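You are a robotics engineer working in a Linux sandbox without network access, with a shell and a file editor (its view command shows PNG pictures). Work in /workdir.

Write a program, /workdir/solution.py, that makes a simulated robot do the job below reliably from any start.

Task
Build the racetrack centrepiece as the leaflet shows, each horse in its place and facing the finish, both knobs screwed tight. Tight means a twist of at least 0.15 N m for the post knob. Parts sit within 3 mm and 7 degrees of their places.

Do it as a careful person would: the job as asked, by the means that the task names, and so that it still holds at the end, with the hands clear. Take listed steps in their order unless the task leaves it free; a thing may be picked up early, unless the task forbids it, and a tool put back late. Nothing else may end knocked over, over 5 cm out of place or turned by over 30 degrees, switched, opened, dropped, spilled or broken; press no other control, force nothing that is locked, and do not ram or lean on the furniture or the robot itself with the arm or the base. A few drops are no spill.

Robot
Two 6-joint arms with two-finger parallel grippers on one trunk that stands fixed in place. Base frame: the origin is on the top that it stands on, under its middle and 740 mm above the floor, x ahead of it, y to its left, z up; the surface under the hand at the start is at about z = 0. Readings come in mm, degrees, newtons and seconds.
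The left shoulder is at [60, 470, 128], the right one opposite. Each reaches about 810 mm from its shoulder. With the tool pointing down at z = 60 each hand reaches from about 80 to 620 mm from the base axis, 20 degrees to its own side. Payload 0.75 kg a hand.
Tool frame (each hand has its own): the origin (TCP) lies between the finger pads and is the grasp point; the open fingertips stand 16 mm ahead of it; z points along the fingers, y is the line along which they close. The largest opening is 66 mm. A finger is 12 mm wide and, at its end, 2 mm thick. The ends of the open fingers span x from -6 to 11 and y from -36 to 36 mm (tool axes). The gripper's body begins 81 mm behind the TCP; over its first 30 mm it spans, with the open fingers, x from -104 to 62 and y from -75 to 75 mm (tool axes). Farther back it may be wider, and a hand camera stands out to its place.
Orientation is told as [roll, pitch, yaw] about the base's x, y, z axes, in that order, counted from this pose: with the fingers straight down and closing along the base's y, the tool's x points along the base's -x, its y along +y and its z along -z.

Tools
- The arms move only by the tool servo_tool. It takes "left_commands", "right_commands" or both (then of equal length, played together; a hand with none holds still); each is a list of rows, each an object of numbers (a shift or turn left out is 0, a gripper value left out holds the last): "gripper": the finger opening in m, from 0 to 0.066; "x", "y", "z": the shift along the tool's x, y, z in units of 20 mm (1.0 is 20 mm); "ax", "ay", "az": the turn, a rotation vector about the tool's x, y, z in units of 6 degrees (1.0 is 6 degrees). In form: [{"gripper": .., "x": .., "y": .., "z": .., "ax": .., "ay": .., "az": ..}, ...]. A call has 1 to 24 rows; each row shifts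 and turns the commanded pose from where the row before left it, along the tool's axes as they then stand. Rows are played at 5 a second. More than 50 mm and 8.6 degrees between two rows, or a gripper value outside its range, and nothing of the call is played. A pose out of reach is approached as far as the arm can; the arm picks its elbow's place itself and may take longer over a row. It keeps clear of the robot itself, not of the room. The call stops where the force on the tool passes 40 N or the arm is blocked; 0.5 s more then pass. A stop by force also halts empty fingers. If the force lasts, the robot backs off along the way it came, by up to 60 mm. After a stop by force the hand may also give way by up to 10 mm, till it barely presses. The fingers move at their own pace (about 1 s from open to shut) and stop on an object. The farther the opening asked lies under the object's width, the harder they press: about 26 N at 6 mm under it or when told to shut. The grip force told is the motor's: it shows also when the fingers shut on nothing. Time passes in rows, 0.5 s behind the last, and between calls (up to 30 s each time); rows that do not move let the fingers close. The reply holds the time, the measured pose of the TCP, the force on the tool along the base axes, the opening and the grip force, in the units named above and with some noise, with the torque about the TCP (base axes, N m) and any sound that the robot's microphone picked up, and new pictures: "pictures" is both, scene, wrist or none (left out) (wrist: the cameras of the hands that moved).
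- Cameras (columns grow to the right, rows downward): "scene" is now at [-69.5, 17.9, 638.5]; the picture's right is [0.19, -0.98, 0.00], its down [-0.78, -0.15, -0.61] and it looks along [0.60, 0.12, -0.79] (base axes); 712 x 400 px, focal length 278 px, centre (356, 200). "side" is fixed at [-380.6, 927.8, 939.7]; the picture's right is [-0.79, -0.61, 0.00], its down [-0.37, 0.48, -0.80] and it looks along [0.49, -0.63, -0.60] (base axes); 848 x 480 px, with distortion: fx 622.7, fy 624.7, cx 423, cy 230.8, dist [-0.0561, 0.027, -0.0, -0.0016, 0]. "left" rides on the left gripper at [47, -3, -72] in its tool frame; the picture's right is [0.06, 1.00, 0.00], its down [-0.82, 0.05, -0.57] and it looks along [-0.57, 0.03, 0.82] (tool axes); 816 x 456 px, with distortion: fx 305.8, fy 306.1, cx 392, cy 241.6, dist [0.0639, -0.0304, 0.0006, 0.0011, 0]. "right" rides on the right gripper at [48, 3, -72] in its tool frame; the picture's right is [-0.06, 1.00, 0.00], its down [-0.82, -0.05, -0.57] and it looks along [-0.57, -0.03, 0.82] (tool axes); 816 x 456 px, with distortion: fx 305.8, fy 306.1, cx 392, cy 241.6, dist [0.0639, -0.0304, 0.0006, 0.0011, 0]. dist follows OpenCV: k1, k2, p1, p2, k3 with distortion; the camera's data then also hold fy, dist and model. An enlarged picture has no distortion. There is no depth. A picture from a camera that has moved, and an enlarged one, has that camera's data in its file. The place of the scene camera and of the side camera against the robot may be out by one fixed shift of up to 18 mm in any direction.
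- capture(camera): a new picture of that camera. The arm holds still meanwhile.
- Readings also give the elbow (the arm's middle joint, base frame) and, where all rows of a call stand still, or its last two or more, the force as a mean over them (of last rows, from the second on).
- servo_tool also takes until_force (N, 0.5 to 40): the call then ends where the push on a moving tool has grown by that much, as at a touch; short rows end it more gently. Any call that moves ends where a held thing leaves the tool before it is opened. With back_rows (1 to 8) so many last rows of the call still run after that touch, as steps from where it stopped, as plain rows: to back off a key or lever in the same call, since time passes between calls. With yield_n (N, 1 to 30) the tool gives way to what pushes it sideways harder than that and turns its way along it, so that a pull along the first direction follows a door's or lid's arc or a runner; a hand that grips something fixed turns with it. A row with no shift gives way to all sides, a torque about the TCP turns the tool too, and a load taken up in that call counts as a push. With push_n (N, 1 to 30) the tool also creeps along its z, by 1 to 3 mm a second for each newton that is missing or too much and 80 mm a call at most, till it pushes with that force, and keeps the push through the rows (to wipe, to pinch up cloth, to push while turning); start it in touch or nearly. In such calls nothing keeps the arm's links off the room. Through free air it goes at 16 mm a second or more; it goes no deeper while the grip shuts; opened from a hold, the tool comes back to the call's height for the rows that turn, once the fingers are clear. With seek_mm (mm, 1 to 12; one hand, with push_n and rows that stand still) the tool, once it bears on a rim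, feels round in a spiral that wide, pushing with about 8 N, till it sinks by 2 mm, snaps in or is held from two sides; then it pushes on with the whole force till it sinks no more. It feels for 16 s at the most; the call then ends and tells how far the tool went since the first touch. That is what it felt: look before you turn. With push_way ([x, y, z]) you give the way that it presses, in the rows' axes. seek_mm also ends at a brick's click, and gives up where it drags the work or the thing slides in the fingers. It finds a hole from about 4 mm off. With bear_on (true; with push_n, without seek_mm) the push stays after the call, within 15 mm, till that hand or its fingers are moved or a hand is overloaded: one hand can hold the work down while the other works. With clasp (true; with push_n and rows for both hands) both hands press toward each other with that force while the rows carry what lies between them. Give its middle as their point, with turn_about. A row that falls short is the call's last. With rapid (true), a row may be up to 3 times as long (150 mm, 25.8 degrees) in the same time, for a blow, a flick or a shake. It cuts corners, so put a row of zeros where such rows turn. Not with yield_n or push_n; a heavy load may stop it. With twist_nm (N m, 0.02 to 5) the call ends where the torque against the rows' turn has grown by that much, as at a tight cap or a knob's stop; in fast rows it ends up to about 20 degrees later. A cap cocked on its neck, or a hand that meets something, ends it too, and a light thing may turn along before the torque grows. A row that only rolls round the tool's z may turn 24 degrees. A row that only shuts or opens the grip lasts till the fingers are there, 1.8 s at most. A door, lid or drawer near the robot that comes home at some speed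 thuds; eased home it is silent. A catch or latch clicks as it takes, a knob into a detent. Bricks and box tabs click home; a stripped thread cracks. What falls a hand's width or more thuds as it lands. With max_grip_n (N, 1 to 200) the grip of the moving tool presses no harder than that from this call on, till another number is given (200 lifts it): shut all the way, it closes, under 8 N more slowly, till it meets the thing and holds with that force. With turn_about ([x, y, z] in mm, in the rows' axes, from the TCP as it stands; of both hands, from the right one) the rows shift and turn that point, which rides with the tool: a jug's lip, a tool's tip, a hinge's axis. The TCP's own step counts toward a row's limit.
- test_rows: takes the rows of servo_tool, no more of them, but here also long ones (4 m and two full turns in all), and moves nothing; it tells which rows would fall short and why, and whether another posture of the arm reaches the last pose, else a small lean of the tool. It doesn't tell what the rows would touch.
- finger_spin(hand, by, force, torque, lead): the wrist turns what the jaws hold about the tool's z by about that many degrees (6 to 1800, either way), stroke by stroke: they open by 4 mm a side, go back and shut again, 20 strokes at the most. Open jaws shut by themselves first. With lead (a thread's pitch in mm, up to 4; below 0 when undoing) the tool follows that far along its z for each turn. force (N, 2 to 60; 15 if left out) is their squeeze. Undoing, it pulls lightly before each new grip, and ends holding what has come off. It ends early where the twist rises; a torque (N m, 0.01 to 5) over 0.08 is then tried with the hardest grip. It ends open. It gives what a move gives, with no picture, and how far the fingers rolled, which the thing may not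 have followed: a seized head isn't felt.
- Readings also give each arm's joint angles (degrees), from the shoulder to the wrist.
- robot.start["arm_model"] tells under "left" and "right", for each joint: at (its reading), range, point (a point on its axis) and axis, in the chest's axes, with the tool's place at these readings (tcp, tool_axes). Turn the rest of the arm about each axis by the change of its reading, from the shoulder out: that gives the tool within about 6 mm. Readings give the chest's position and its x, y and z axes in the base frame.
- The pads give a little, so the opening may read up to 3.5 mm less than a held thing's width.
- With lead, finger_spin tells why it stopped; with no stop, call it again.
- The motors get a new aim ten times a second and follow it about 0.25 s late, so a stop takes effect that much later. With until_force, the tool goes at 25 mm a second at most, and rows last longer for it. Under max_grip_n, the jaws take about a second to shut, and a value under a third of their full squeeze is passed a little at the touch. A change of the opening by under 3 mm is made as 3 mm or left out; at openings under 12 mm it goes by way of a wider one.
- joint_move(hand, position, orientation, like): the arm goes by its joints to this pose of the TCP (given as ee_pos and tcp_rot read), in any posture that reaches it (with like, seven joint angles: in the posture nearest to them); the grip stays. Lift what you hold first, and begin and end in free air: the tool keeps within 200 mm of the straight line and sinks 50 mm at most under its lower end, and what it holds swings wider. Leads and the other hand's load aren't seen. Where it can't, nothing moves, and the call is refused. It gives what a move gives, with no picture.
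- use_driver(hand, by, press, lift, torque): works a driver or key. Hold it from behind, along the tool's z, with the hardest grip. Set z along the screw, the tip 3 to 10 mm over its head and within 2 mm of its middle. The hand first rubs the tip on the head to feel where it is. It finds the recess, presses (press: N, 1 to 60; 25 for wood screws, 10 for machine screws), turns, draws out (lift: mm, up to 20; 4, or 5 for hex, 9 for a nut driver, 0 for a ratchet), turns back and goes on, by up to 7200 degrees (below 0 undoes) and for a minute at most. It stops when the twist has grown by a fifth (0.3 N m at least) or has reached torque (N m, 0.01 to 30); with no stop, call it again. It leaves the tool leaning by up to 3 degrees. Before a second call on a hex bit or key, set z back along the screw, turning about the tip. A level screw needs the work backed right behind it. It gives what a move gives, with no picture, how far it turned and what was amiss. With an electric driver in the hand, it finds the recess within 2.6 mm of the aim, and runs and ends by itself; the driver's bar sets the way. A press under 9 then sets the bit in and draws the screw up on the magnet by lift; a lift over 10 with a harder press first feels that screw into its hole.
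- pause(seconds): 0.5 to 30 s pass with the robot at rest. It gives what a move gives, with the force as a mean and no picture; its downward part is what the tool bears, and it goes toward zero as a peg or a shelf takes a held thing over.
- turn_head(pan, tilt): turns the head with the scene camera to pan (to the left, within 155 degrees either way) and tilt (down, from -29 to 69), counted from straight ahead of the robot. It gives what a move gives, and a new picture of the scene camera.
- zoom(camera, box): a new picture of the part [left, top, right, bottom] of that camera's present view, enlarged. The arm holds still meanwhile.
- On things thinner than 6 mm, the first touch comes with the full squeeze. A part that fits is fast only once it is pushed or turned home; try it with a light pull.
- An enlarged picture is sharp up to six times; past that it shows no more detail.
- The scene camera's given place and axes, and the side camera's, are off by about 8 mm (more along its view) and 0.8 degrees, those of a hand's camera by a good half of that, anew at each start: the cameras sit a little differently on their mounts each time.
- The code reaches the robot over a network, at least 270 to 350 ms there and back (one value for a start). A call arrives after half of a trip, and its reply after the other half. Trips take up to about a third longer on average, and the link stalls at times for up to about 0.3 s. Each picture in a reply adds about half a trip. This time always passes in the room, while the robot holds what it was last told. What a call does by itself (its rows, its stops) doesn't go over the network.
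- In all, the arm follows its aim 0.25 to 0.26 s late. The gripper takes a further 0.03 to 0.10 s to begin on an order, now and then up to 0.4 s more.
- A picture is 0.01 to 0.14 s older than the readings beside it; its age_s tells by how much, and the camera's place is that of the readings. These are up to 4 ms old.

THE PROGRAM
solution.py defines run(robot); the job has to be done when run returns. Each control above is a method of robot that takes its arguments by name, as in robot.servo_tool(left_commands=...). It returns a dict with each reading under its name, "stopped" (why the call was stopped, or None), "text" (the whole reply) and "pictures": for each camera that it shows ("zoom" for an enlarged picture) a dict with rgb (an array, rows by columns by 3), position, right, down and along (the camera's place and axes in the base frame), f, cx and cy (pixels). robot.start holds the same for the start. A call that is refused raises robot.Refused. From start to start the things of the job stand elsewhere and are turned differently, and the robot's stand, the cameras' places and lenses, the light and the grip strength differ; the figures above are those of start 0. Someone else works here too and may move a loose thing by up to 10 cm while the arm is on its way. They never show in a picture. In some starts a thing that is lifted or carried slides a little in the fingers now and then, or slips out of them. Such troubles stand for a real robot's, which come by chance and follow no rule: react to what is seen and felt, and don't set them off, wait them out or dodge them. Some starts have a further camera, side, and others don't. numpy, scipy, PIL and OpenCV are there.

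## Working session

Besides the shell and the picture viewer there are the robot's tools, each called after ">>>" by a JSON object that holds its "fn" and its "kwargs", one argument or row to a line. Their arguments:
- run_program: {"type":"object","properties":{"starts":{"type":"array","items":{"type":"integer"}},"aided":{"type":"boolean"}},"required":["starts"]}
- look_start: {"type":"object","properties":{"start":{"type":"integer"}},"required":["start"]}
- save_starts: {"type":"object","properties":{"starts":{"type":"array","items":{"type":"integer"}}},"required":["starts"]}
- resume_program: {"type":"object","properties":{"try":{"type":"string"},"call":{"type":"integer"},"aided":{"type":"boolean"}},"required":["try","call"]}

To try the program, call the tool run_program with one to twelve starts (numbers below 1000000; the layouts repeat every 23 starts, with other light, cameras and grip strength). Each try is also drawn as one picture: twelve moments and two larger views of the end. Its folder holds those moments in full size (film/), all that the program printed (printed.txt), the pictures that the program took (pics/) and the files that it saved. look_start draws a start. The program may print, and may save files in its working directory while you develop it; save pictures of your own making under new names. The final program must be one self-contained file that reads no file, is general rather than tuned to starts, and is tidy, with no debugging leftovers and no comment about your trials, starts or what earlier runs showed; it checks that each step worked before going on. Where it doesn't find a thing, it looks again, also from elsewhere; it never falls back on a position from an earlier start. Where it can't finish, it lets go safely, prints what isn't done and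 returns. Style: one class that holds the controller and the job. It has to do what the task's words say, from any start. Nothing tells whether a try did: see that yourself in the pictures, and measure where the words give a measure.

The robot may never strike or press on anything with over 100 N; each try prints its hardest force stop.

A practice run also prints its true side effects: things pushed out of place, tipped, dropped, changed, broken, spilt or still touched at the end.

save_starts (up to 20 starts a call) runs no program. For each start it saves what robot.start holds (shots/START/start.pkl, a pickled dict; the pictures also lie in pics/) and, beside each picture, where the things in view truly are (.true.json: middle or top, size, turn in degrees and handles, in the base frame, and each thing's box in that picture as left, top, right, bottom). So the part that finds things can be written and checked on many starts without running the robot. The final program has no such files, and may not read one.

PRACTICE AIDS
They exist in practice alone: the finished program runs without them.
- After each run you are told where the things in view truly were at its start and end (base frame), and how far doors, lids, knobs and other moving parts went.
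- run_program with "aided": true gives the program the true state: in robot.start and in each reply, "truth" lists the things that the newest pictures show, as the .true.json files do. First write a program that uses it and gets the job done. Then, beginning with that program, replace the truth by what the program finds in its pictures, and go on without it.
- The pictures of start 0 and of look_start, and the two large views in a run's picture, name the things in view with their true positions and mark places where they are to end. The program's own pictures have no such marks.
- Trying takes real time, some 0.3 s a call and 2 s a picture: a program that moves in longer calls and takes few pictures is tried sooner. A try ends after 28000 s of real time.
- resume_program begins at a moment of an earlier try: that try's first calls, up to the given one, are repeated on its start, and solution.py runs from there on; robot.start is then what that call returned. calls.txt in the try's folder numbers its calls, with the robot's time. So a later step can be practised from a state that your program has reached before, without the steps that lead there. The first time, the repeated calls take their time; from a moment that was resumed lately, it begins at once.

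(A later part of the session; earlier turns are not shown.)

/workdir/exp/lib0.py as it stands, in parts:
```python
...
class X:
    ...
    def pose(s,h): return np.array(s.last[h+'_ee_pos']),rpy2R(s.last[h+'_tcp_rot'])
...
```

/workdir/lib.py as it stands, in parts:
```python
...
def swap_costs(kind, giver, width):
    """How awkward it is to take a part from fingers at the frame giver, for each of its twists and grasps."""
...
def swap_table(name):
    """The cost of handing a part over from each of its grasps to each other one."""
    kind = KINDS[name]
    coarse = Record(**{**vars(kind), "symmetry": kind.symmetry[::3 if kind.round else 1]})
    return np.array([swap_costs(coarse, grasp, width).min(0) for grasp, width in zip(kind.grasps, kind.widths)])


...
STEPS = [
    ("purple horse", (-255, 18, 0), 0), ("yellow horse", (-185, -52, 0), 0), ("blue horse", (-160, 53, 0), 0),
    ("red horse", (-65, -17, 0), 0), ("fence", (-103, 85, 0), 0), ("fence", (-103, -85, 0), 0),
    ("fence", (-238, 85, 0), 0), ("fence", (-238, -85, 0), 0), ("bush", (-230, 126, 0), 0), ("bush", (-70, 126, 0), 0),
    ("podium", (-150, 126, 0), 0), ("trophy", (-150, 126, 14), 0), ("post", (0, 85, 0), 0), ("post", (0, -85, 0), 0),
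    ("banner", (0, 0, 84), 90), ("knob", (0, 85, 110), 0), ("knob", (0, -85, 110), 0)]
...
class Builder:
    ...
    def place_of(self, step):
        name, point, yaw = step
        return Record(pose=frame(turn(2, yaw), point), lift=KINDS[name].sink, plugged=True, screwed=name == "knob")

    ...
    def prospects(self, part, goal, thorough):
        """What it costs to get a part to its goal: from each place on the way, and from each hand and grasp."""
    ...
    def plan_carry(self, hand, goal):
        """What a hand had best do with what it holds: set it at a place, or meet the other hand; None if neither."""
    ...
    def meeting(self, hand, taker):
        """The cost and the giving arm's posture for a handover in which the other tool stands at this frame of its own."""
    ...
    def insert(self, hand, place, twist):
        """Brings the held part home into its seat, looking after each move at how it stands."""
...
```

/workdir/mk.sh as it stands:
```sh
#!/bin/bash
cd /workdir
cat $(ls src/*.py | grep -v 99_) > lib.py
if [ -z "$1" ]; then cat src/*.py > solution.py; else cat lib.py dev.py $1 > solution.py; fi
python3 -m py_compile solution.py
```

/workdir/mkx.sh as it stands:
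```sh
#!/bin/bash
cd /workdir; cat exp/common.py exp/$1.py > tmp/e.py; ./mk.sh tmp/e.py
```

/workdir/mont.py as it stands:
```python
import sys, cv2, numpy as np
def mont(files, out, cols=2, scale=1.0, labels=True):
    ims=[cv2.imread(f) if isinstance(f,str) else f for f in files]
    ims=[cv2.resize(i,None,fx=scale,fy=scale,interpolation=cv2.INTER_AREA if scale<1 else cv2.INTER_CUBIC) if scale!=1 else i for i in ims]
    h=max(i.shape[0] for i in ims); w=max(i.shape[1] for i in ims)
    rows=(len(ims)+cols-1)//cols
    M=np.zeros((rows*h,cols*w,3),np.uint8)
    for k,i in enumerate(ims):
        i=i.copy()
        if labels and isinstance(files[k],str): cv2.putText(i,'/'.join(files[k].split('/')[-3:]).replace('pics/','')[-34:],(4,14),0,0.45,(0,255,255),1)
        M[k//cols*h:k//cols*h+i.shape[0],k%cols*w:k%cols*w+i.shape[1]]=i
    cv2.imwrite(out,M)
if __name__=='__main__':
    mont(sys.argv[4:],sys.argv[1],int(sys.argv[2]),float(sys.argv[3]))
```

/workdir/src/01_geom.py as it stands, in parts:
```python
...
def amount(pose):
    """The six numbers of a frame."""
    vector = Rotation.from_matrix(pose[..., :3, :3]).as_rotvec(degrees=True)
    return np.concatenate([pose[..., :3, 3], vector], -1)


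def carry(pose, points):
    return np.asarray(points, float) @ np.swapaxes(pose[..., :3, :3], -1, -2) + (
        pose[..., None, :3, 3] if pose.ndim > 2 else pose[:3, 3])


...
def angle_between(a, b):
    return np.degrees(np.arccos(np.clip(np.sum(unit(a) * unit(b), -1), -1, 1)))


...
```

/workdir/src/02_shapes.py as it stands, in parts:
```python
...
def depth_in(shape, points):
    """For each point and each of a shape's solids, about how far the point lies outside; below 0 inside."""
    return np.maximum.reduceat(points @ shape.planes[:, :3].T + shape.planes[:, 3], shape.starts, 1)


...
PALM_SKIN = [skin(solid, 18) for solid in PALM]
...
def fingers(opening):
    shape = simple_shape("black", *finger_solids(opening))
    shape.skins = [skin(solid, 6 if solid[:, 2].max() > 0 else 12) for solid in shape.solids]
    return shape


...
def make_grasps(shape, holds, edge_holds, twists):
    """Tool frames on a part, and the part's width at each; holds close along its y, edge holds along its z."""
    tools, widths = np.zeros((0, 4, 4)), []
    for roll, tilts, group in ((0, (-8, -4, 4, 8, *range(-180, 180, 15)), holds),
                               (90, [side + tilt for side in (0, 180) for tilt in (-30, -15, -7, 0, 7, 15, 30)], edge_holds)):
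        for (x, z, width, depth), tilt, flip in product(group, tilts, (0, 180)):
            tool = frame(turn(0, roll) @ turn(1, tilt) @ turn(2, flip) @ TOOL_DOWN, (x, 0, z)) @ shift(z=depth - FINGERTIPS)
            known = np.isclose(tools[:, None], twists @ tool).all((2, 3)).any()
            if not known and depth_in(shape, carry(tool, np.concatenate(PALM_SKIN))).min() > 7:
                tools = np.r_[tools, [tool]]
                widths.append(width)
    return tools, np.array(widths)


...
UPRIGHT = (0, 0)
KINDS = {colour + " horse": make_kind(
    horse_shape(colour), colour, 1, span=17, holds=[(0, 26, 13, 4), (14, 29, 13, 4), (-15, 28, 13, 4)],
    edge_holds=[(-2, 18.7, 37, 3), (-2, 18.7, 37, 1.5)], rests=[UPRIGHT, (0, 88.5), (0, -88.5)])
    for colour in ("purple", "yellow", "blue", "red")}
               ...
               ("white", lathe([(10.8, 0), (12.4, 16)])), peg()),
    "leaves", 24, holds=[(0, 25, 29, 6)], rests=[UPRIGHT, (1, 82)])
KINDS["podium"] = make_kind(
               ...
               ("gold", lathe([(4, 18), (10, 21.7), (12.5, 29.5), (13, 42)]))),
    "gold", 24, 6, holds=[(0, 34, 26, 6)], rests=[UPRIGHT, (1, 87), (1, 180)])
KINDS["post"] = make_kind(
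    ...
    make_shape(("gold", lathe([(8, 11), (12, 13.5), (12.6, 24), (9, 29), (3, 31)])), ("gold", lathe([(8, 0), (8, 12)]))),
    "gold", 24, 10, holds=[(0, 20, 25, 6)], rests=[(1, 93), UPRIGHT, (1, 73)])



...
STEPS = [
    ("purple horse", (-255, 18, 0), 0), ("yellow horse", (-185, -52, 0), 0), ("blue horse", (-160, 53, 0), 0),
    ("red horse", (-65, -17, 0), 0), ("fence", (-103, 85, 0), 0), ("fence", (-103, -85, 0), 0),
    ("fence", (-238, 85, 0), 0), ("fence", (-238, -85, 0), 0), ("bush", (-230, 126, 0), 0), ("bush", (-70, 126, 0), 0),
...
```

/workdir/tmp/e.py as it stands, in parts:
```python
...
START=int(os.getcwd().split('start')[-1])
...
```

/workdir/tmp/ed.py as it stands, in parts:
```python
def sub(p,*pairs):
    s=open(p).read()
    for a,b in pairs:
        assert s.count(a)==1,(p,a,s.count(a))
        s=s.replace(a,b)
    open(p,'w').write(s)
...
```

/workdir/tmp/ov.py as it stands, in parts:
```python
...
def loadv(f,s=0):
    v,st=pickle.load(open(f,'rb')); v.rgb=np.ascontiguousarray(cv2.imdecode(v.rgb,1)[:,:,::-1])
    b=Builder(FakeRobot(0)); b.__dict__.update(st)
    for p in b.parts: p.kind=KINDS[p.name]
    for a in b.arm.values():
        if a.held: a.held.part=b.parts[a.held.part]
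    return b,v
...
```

View /workdir/tmp/a.png

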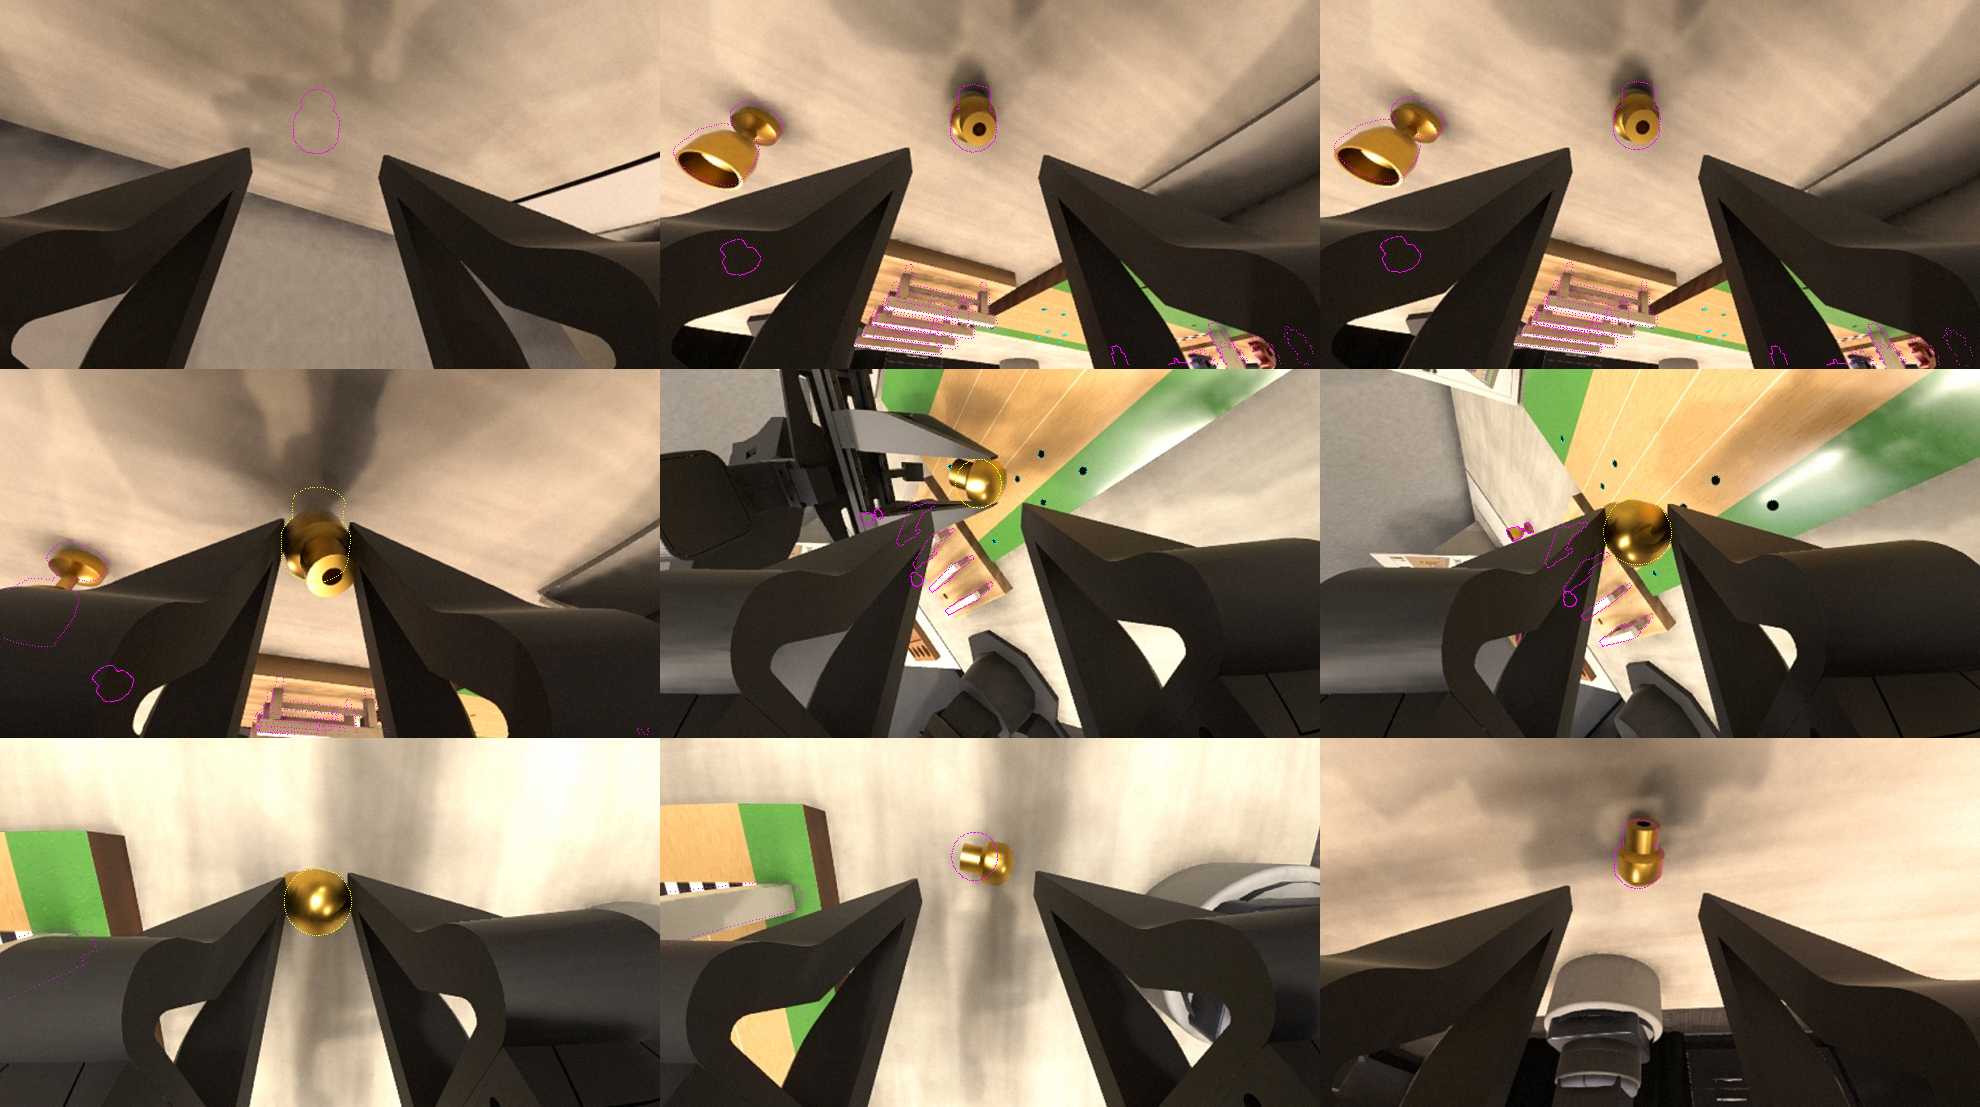

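```bash
cd /workdir
cat tmp/sv.py | head -8; cat > tmp/t20.py <<'E'
import sys; sys.path.insert(0,'tmp')
from ov import *
import time
b,v=loadv('runs/020_start24/v/0203_left.pkl')
held=b.arm['left'].held; part=held.part; grasp=inv(held.in_hand)
print(amount(grasp), angle_between(grasp[:3,2],(0,0,-1)), carry(grasp,[(0,0,16)]))
goal=b.place_of(STEPS[15])
t=time.time();p=b.prospects(part,goal,True);print(time.time()-t)
sl=angle_between(part.kind.grasps[:,:3,2],(0,0,-1)).round()
print(sl); print(p.held.round(1)); print(p.onward,[x.pose[:2,3] for x in p.places])
print(swap_costs(part.kind,grasp,held.width).min(0).round(1))
print(swap_table('knob').round(1))
E
python3 tmp/t20.py; grep -n "held" runs/020_start24/log.txt | tail -3
```

```text
import sys,pickle,cv2,json,glob; sys.path.insert(0,'.')
from lib import *
from mont import mont
np.set_printoptions(precision=2,suppress=True,linewidth=200)
def stitch(over,tiles,k=3):
    H,W=over.rgb.shape[:2]
    v=Record(rgb=np.zeros((H*k,W*k,3),np.uint8),pose=over.pose,focal=over.focal*k,centre=(over.centre+.5)*k-.5,dist=over.dist)
    for t in tiles:
[-9.06  0.   18.08 -0.   75.    0.  ] 104.99706969019947 [[ 6.39  0.   22.22]]
0.48565101623535156
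[  8.   8.   4.   4. 180. 165. 165. 150. 150. 135. 135. 120. 120. 105. 105.  90.  90.  75.  75.  60.  60.  45.  45.  30.  30.  15.  15.   0.]
[[11.5 11.5 11.5 11.5 22.6 22.6 23.3 19.6 19.9 14.9 15.6 15.2 16.5 16.2 19.2  inf  inf  inf  inf 29.4 29.  13.8 14.8 12.4 12.1 11.6 11.6 11.5]
 [ 7.4  8.5 11.5 11.5 21.8 21.6 22.3 19.6 20.  18.4 18.6 18.2 18.8 19.1 19.2  inf  inf  inf  inf 30.2 29.9 14.8 15.6 12.5 12.1  9.  10.  11.5]]
[ 0.   11.46 11.46 11.46] [array([ 0., 85.]), array([150.,   0.]), array([150.,  60.]), array([150., -60.])]
[inf 3.3 inf 3.1 inf inf inf inf inf inf inf inf inf inf inf inf inf inf inf inf inf inf inf inf inf inf inf inf]
[[inf inf inf inf inf inf inf inf inf 3.  3.9 3.5 inf inf inf inf inf inf inf inf inf inf inf inf inf inf inf inf]
 [inf inf inf inf inf inf inf inf inf 2.4 2.6 2.2 3.6 3.3 inf inf inf inf inf inf inf inf inf inf inf inf inf inf]
 [inf inf inf inf inf inf inf inf inf 2.5 3.7 3.  3.6 inf inf inf inf inf inf inf inf inf inf inf inf inf inf inf]
 [inf inf inf inf inf inf inf inf inf 2.6 3.  2.5 2.9 3.2 3.2 inf inf inf inf inf inf inf inf inf inf inf inf inf]
 [inf inf inf inf inf inf inf inf inf inf inf inf inf inf inf inf inf inf inf 3.  2.7 3.5 2.6 inf inf inf inf inf]
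 [inf inf inf inf inf inf inf inf inf inf inf inf inf inf inf inf inf inf inf inf 2.9 3.3 2.5 inf inf inf inf inf]
 [inf inf inf inf inf inf inf inf inf inf inf inf inf inf inf inf inf inf inf inf inf 4.  4.  inf inf inf inf inf]
 [inf inf inf inf inf inf inf inf inf inf inf inf inf inf inf inf inf inf inf inf inf 4.1 2.7 3.4 3.  inf inf inf]
 [inf inf inf inf inf inf inf inf inf inf inf inf inf inf inf inf inf inf inf inf inf inf inf 4.3 3.4 inf inf inf]
 [3.  2.4 2.5 2.6 inf inf inf inf inf inf inf inf inf inf inf inf inf inf inf inf inf inf inf inf 2.7 4.  2.5 2.6]
 [3.9 2.6 3.7 3.  inf inf inf inf inf inf inf inf inf inf inf inf inf inf inf inf inf inf inf inf 4.1 4.  3.3 3.5]
 [3.5 2.2 3.  2.5 inf inf inf inf inf inf inf inf inf inf inf inf inf inf inf inf inf inf inf inf inf inf 2.9 2.7]
 [inf 3.6 3.6 2.9 inf inf inf inf inf inf inf inf inf inf inf inf inf inf inf inf inf inf inf inf inf inf inf 3. ]
 [inf 3.3 inf 3.2 inf inf inf inf inf inf inf inf inf inf inf inf inf inf inf inf inf inf inf inf inf inf inf inf]
 [inf inf inf 3.2 inf inf inf inf inf inf inf inf inf inf inf inf inf inf inf inf inf inf inf inf inf inf inf inf]
 [inf inf inf inf inf inf inf inf inf inf inf inf inf inf inf inf inf inf inf inf inf inf inf inf inf inf inf inf]
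 [inf inf inf inf inf inf inf inf inf inf inf inf inf inf inf inf inf inf inf inf inf inf inf inf inf inf inf inf]
 [inf inf inf inf inf inf inf inf inf inf inf inf inf inf inf inf inf inf inf inf inf inf inf inf inf inf inf inf]
 [inf inf inf inf inf inf inf inf inf inf inf inf inf inf inf inf inf inf inf inf inf inf inf inf inf inf inf inf]
 [inf inf inf inf 3.  inf inf inf inf inf inf inf inf inf inf inf inf inf inf inf inf inf inf inf inf inf inf inf]
 [inf inf inf inf 2.7 2.9 inf inf inf inf inf inf inf inf inf inf inf inf inf inf inf inf inf inf inf inf inf inf]
 [inf inf inf inf 3.5 3.3 4.  4.1 inf inf inf inf inf inf inf inf inf inf inf inf inf inf inf inf inf inf inf inf]
 [inf inf inf inf 2.6 2.5 4.  2.7 inf inf inf inf inf inf inf inf inf inf inf inf inf inf inf inf inf inf inf inf]
 [inf inf inf inf inf inf inf 3.4 4.3 inf inf inf inf inf inf inf inf inf inf inf inf inf inf inf inf inf inf inf]
 [inf inf inf inf inf inf inf 3.  3.4 2.7 4.1 inf inf inf inf inf inf inf inf inf inf inf inf inf inf inf inf inf]
 [inf inf inf inf inf inf inf inf inf 4.  4.  inf inf inf inf inf inf inf inf inf inf inf inf inf inf inf inf inf]
 [inf inf inf inf inf inf inf inf inf 2.5 3.3 2.9 inf inf inf inf inf inf inf inf inf inf inf inf inf inf inf inf]
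 [inf inf inf inf inf inf inf inf inf 2.6 3.5 2.7 3.  inf inf inf inf inf inf inf inf inf inf inf inf inf inf inf]]
175:TROUBLE the knob is held awkwardly
176:TROUBLE the knob is held awkwardly
177:TROUBLE the knob is held awkwardly
```

```bash
cd /workdir && cat >> tmp/t20.py <<'E'
c=swap_costs(part.kind,grasp,held.width)
for tw,ch in np.argwhere(np.isfinite(c)):
    tk=held.in_hand@part.kind.symmetry[tw]@part.kind.grasps[ch]
    print(tw,ch,c[tw,ch].round(1),amount(tk),b.meeting('left',tk))
print(b.plan_carry('left',goal))
E
python3 tmp/t20.py | tail -n +36;  grep -n "^  held" runs/020_start24/log.txt | tail -1
```

```text
6 1 3.3 [-9.07 -1.39 11.81 77.11 85.85 68.22] (np.float64(1.9092199763419864), array([  31.1 ,   30.78,   95.17,   66.6 ,   91.71, -121.88]))
6 3 3.1 [-9.14 -0.7  11.83 78.69 83.03 64.87] (np.float64(1.9328359630657932), array([  31.1 ,   30.81,   95.17,   66.64,   91.75, -126.04]))
18 1 3.3 [ -9.07   1.39  11.81 -77.11  85.85 -68.22] (np.float64(1.8170307948557938), array([64.58, 43.92, 49.37,  3.57, 33.76,  5.14]))
18 3 3.1 [ -9.14   0.7   11.83 -78.69  83.03 -64.87] (np.float64(1.823455937090367), array([64.59, 43.89, 49.45,  3.55, 33.65,  9.3 ]))
namespace(cost=np.float64(16.845483456993875), place=None, posture=array([64.58, 43.92, 49.37,  3.57, 33.76,  5.14]), taker=array([[-0.  , -1.  , -0.  ,  0.  ],
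       [-0.99,  0.  , -0.14,  1.39],
       [ 0.14, -0.  , -0.99, 29.9 ],
       [ 0.  ,  0.  ,  0.  ,  1.  ]]), width=np.int64(25))
166:  held 0.89 [(84, 0.89)] [  0.65   0.12  -2.52   0.14 -12.    -0.23] [0.54 0.34 0.66 1.91 2.99 0.8 ]
```

```bash
cd /workdir && cat tmp/ed.py; cat > tmp/e1.py <<'E'
from ed import *
sub('src/02_shapes.py',
('''            if not known and depth_in(shape, carry(tool, np.concatenate(PALM_SKIN))).min() > 7:
''','''            palm, tips = (depth_in(shape, carry(tool, np.concatenate(skins))).min() for skins in (PALM_SKIN, fingers(width).skins))
            if not known and palm > 7 and tips > -1.5:
'''),
('holds=[(0, 25, 29, 6)], rests=[UPRIGHT, (1, 82)])','holds=[(0, 25, 29, 6), (0, 6, 23, 4)], rests=[UPRIGHT, (1, 82)])'),
('holds=[(0, 34, 26, 6)], rests','holds=[(0, 34, 26, 6), (0, 3, 22, 4)], rests'),
('holds=[(0, 20, 25, 6)], rests=[(1, 93), UPRIGHT, (1, 73)])\n\n','holds=[(0, 20, 25, 6), (0, 3.5, 16, 4)],\n    rests=[(1, 93), UPRIGHT, (1, 73), (1, 126), (1, 162), (1, 180)])\n'))
E
cd tmp && python3 e1.py; cd ..; ./mkx.sh e9; cat > tmp/t21.py <<'E'
import sys; sys.path.insert(0,'tmp')
import time; t=time.time()
from ov import *
print(time.time()-t)
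for n,k in KINDS.items():
    if n in('yellow horse','blue horse','red horse'): continue
    sl=angle_between(k.grasps[:,:3,2],(0,0,-1)).round()
    t=time.time(); T=swap_table(n)
    print(n,len(sl),'%.1fs'%(time.time()-t),np.isfinite(T).mean().round(2))
    for w in np.unique(k.widths): 
        m=k.widths==w
        print('  ',w,m.sum(),' '.join('%d:%d'%(s,np.isfinite(T[m&(sl==s)][:,sl<17]).sum(1).max()) for s in np.unique(sl[m])))
E
python3 tmp/t21.py
```

```text
def sub(p,*pairs):
    s=open(p).read()
    for a,b in pairs:
        assert s.count(a)==1,(p,a,s.count(a))
        s=s.replace(a,b)
    open(p,'w').write(s)
def between(p,a,b,new):
    s=open(p).read(); i=s.index(a); j=s.index(b,i) if b else len(s)
    open(p,'w').write(s[:i]+new+s[j:])
0.776841402053833
purple horse 224 2.8s 0.09
   13 168 0:0 4:0 8:0 15:0 30:0 45:1 60:6 75:13 90:17 105:18 120:14 135:10 150:2 165:0 180:0
   37 56 90:3
fence 116 1.6s 0.34
   10 74 0:0 4:0 8:0 15:0 30:0 45:1 60:7 75:14 90:20 105:21 120:21 135:13 150:2 165:0 180:0
   24 42 90:21
bush 28 0.2s 0.17
   29 28 0:0 4:0 8:0 15:0 30:0 45:0 60:0 75:0 90:1 105:6 120:7 135:7 150:0 165:0 180:0
podium 28 0.2s 0.25
   38 28 0:0 4:0 8:0 15:0 30:0 45:0 60:0 75:0 90:5 105:7 120:7 135:7 150:0 165:0 180:0
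trophy 28 0.2s 0.13
   26 28 0:0 4:0 8:0 15:0 30:0 45:0 60:0 75:0 90:0 105:3 120:6 135:7 150:0 165:0 180:0
post 66 0.6s 0.29
   16 66 0:0 4:0 8:0 15:0 30:0 45:1 60:7 75:7 90:7 105:7 120:7 135:7 150:2 165:0 180:0
banner 94 1.2s 0.44
   18 52 0:0 4:0 8:0 15:0 30:0 45:3 60:12 120:21 135:17 150:4 165:0 180:0
   26 42 90:21
knob 28 0.2s 0.11
   25 28 0:0 4:0 8:0 15:0 30:0 45:0 60:0 75:0 90:0 105:2 120:6 135:7 150:0 165:0 180:0Traceback (most recent call last):
  File "/workdir/tmp/e1.py", line 2, in <module>
    sub('src/02_shapes.py',
    ~~~^^^^^^^^^^^^^^^^^^^^
    ('''            if not known and depth_in(shape, carry(tool, np.concatenate(PALM_SKIN))).min() > 7:
    ^^^^^^^^^^^^^^^^^^^^^^^^^^^^^^^^^^^^^^^^^^^^^^^^^^^^^^^^^^^^^^^^^^^^^^^^^^^^^^^^^^^^^^^^^^^^^^^^^^^
    ...<4 lines>...
    ('holds=[(0, 34, 26, 6)], rests','holds=[(0, 34, 26, 6), (0, 3, 22, 4)], rests'),
    ^^^^^^^^^^^^^^^^^^^^^^^^^^^^^^^^^^^^^^^^^^^^^^^^^^^^^^^^^^^^^^^^^^^^^^^^^^^^^^^^^
    ('holds=[(0, 20, 25, 6)], rests=[(1, 93), UPRIGHT, (1, 73)])\n\n','holds=[(0, 20, 25, 6), (0, 3.5, 16, 4)],\n    rests=[(1, 93), UPRIGHT, (1, 73), (1, 126), (1, 162), (1, 180)])\n'))
    ^^^^^^^^^^^^^^^^^^^^^^^^^^^^^^^^^^^^^^^^^^^^^^^^^^^^^^^^^^^^^^^^^^^^^^^^^^^^^^^^^^^^^^^^^^^^^^^^^^^^^^^^^^^^^^^^^^^^^^^^^^^^^^^^^^^^^^^^^^^^^^^^^^^^^^^^^^^^^^^^^^^^^^^^^^^^^^^^^^^^^^
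  File "/workdir/tmp/ed.py", line 3, in sub
    s=open(p).read()
      ~~~~^^^
FileNotFoundError: [Errno 2] No such file or directory: 'src/02_shapes.py'
```

```bash
cd /workdir && python3 tmp/e1.py && ./mkx.sh e9 && python3 tmp/t21.py 2>&1 | tail -24
```

```text
1.5979561805725098
purple horse 200 2.5s 0.09
   13 168 0:0 4:0 8:0 15:0 30:0 45:1 60:6 75:13 90:17 105:18 120:14 135:10 150:2 165:0 180:0
   37 32 90:3
fence 116 1.8s 0.34
   10 74 0:0 4:0 8:0 15:0 30:0 45:1 60:7 75:14 90:20 105:21 120:21 135:13 150:2 165:0 180:0
   24 42 90:21
bush 56 1.0s 0.18
   23 28 0:0 4:0 8:0 15:0 30:0 45:0 60:0 75:1 90:7 105:9 120:12 135:14 150:2 165:0 180:0
   29 28 0:0 4:0 8:0 15:0 30:0 45:0 60:0 75:0 90:1 105:6 120:7 135:8 150:0 165:0 180:0
podium 28 0.2s 0.25
   38 28 0:0 4:0 8:0 15:0 30:0 45:0 60:0 75:0 90:5 105:7 120:7 135:7 150:0 165:0 180:0
trophy 56 1.1s 0.24
   22 28 0:0 4:0 8:0 15:0 30:0 45:0 60:6 75:7 90:7 105:8 120:10 135:14 150:2 165:0 180:0
   26 28 0:0 4:0 8:0 15:0 30:0 45:0 60:0 75:0 90:0 105:3 120:6 135:7 150:0 165:0 180:0
post 66 0.8s 0.29
   16 66 0:0 4:0 8:0 15:0 30:0 45:1 60:7 75:7 90:7 105:7 120:7 135:7 150:2 165:0 180:0
banner 94 1.4s 0.44
   18 52 0:0 4:0 8:0 15:0 30:0 45:3 60:12 120:21 135:17 150:4 165:0 180:0
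   26 42 90:21
knob 42 0.7s 0.21
   16 14 75:0 90:4 105:7 120:7 135:7 150:2 165:0 180:0
   25 28 0:0 4:0 8:0 15:0 30:0 45:0 60:0 75:0 90:0 105:2 120:6 135:7 150:0 165:0 180:0
```

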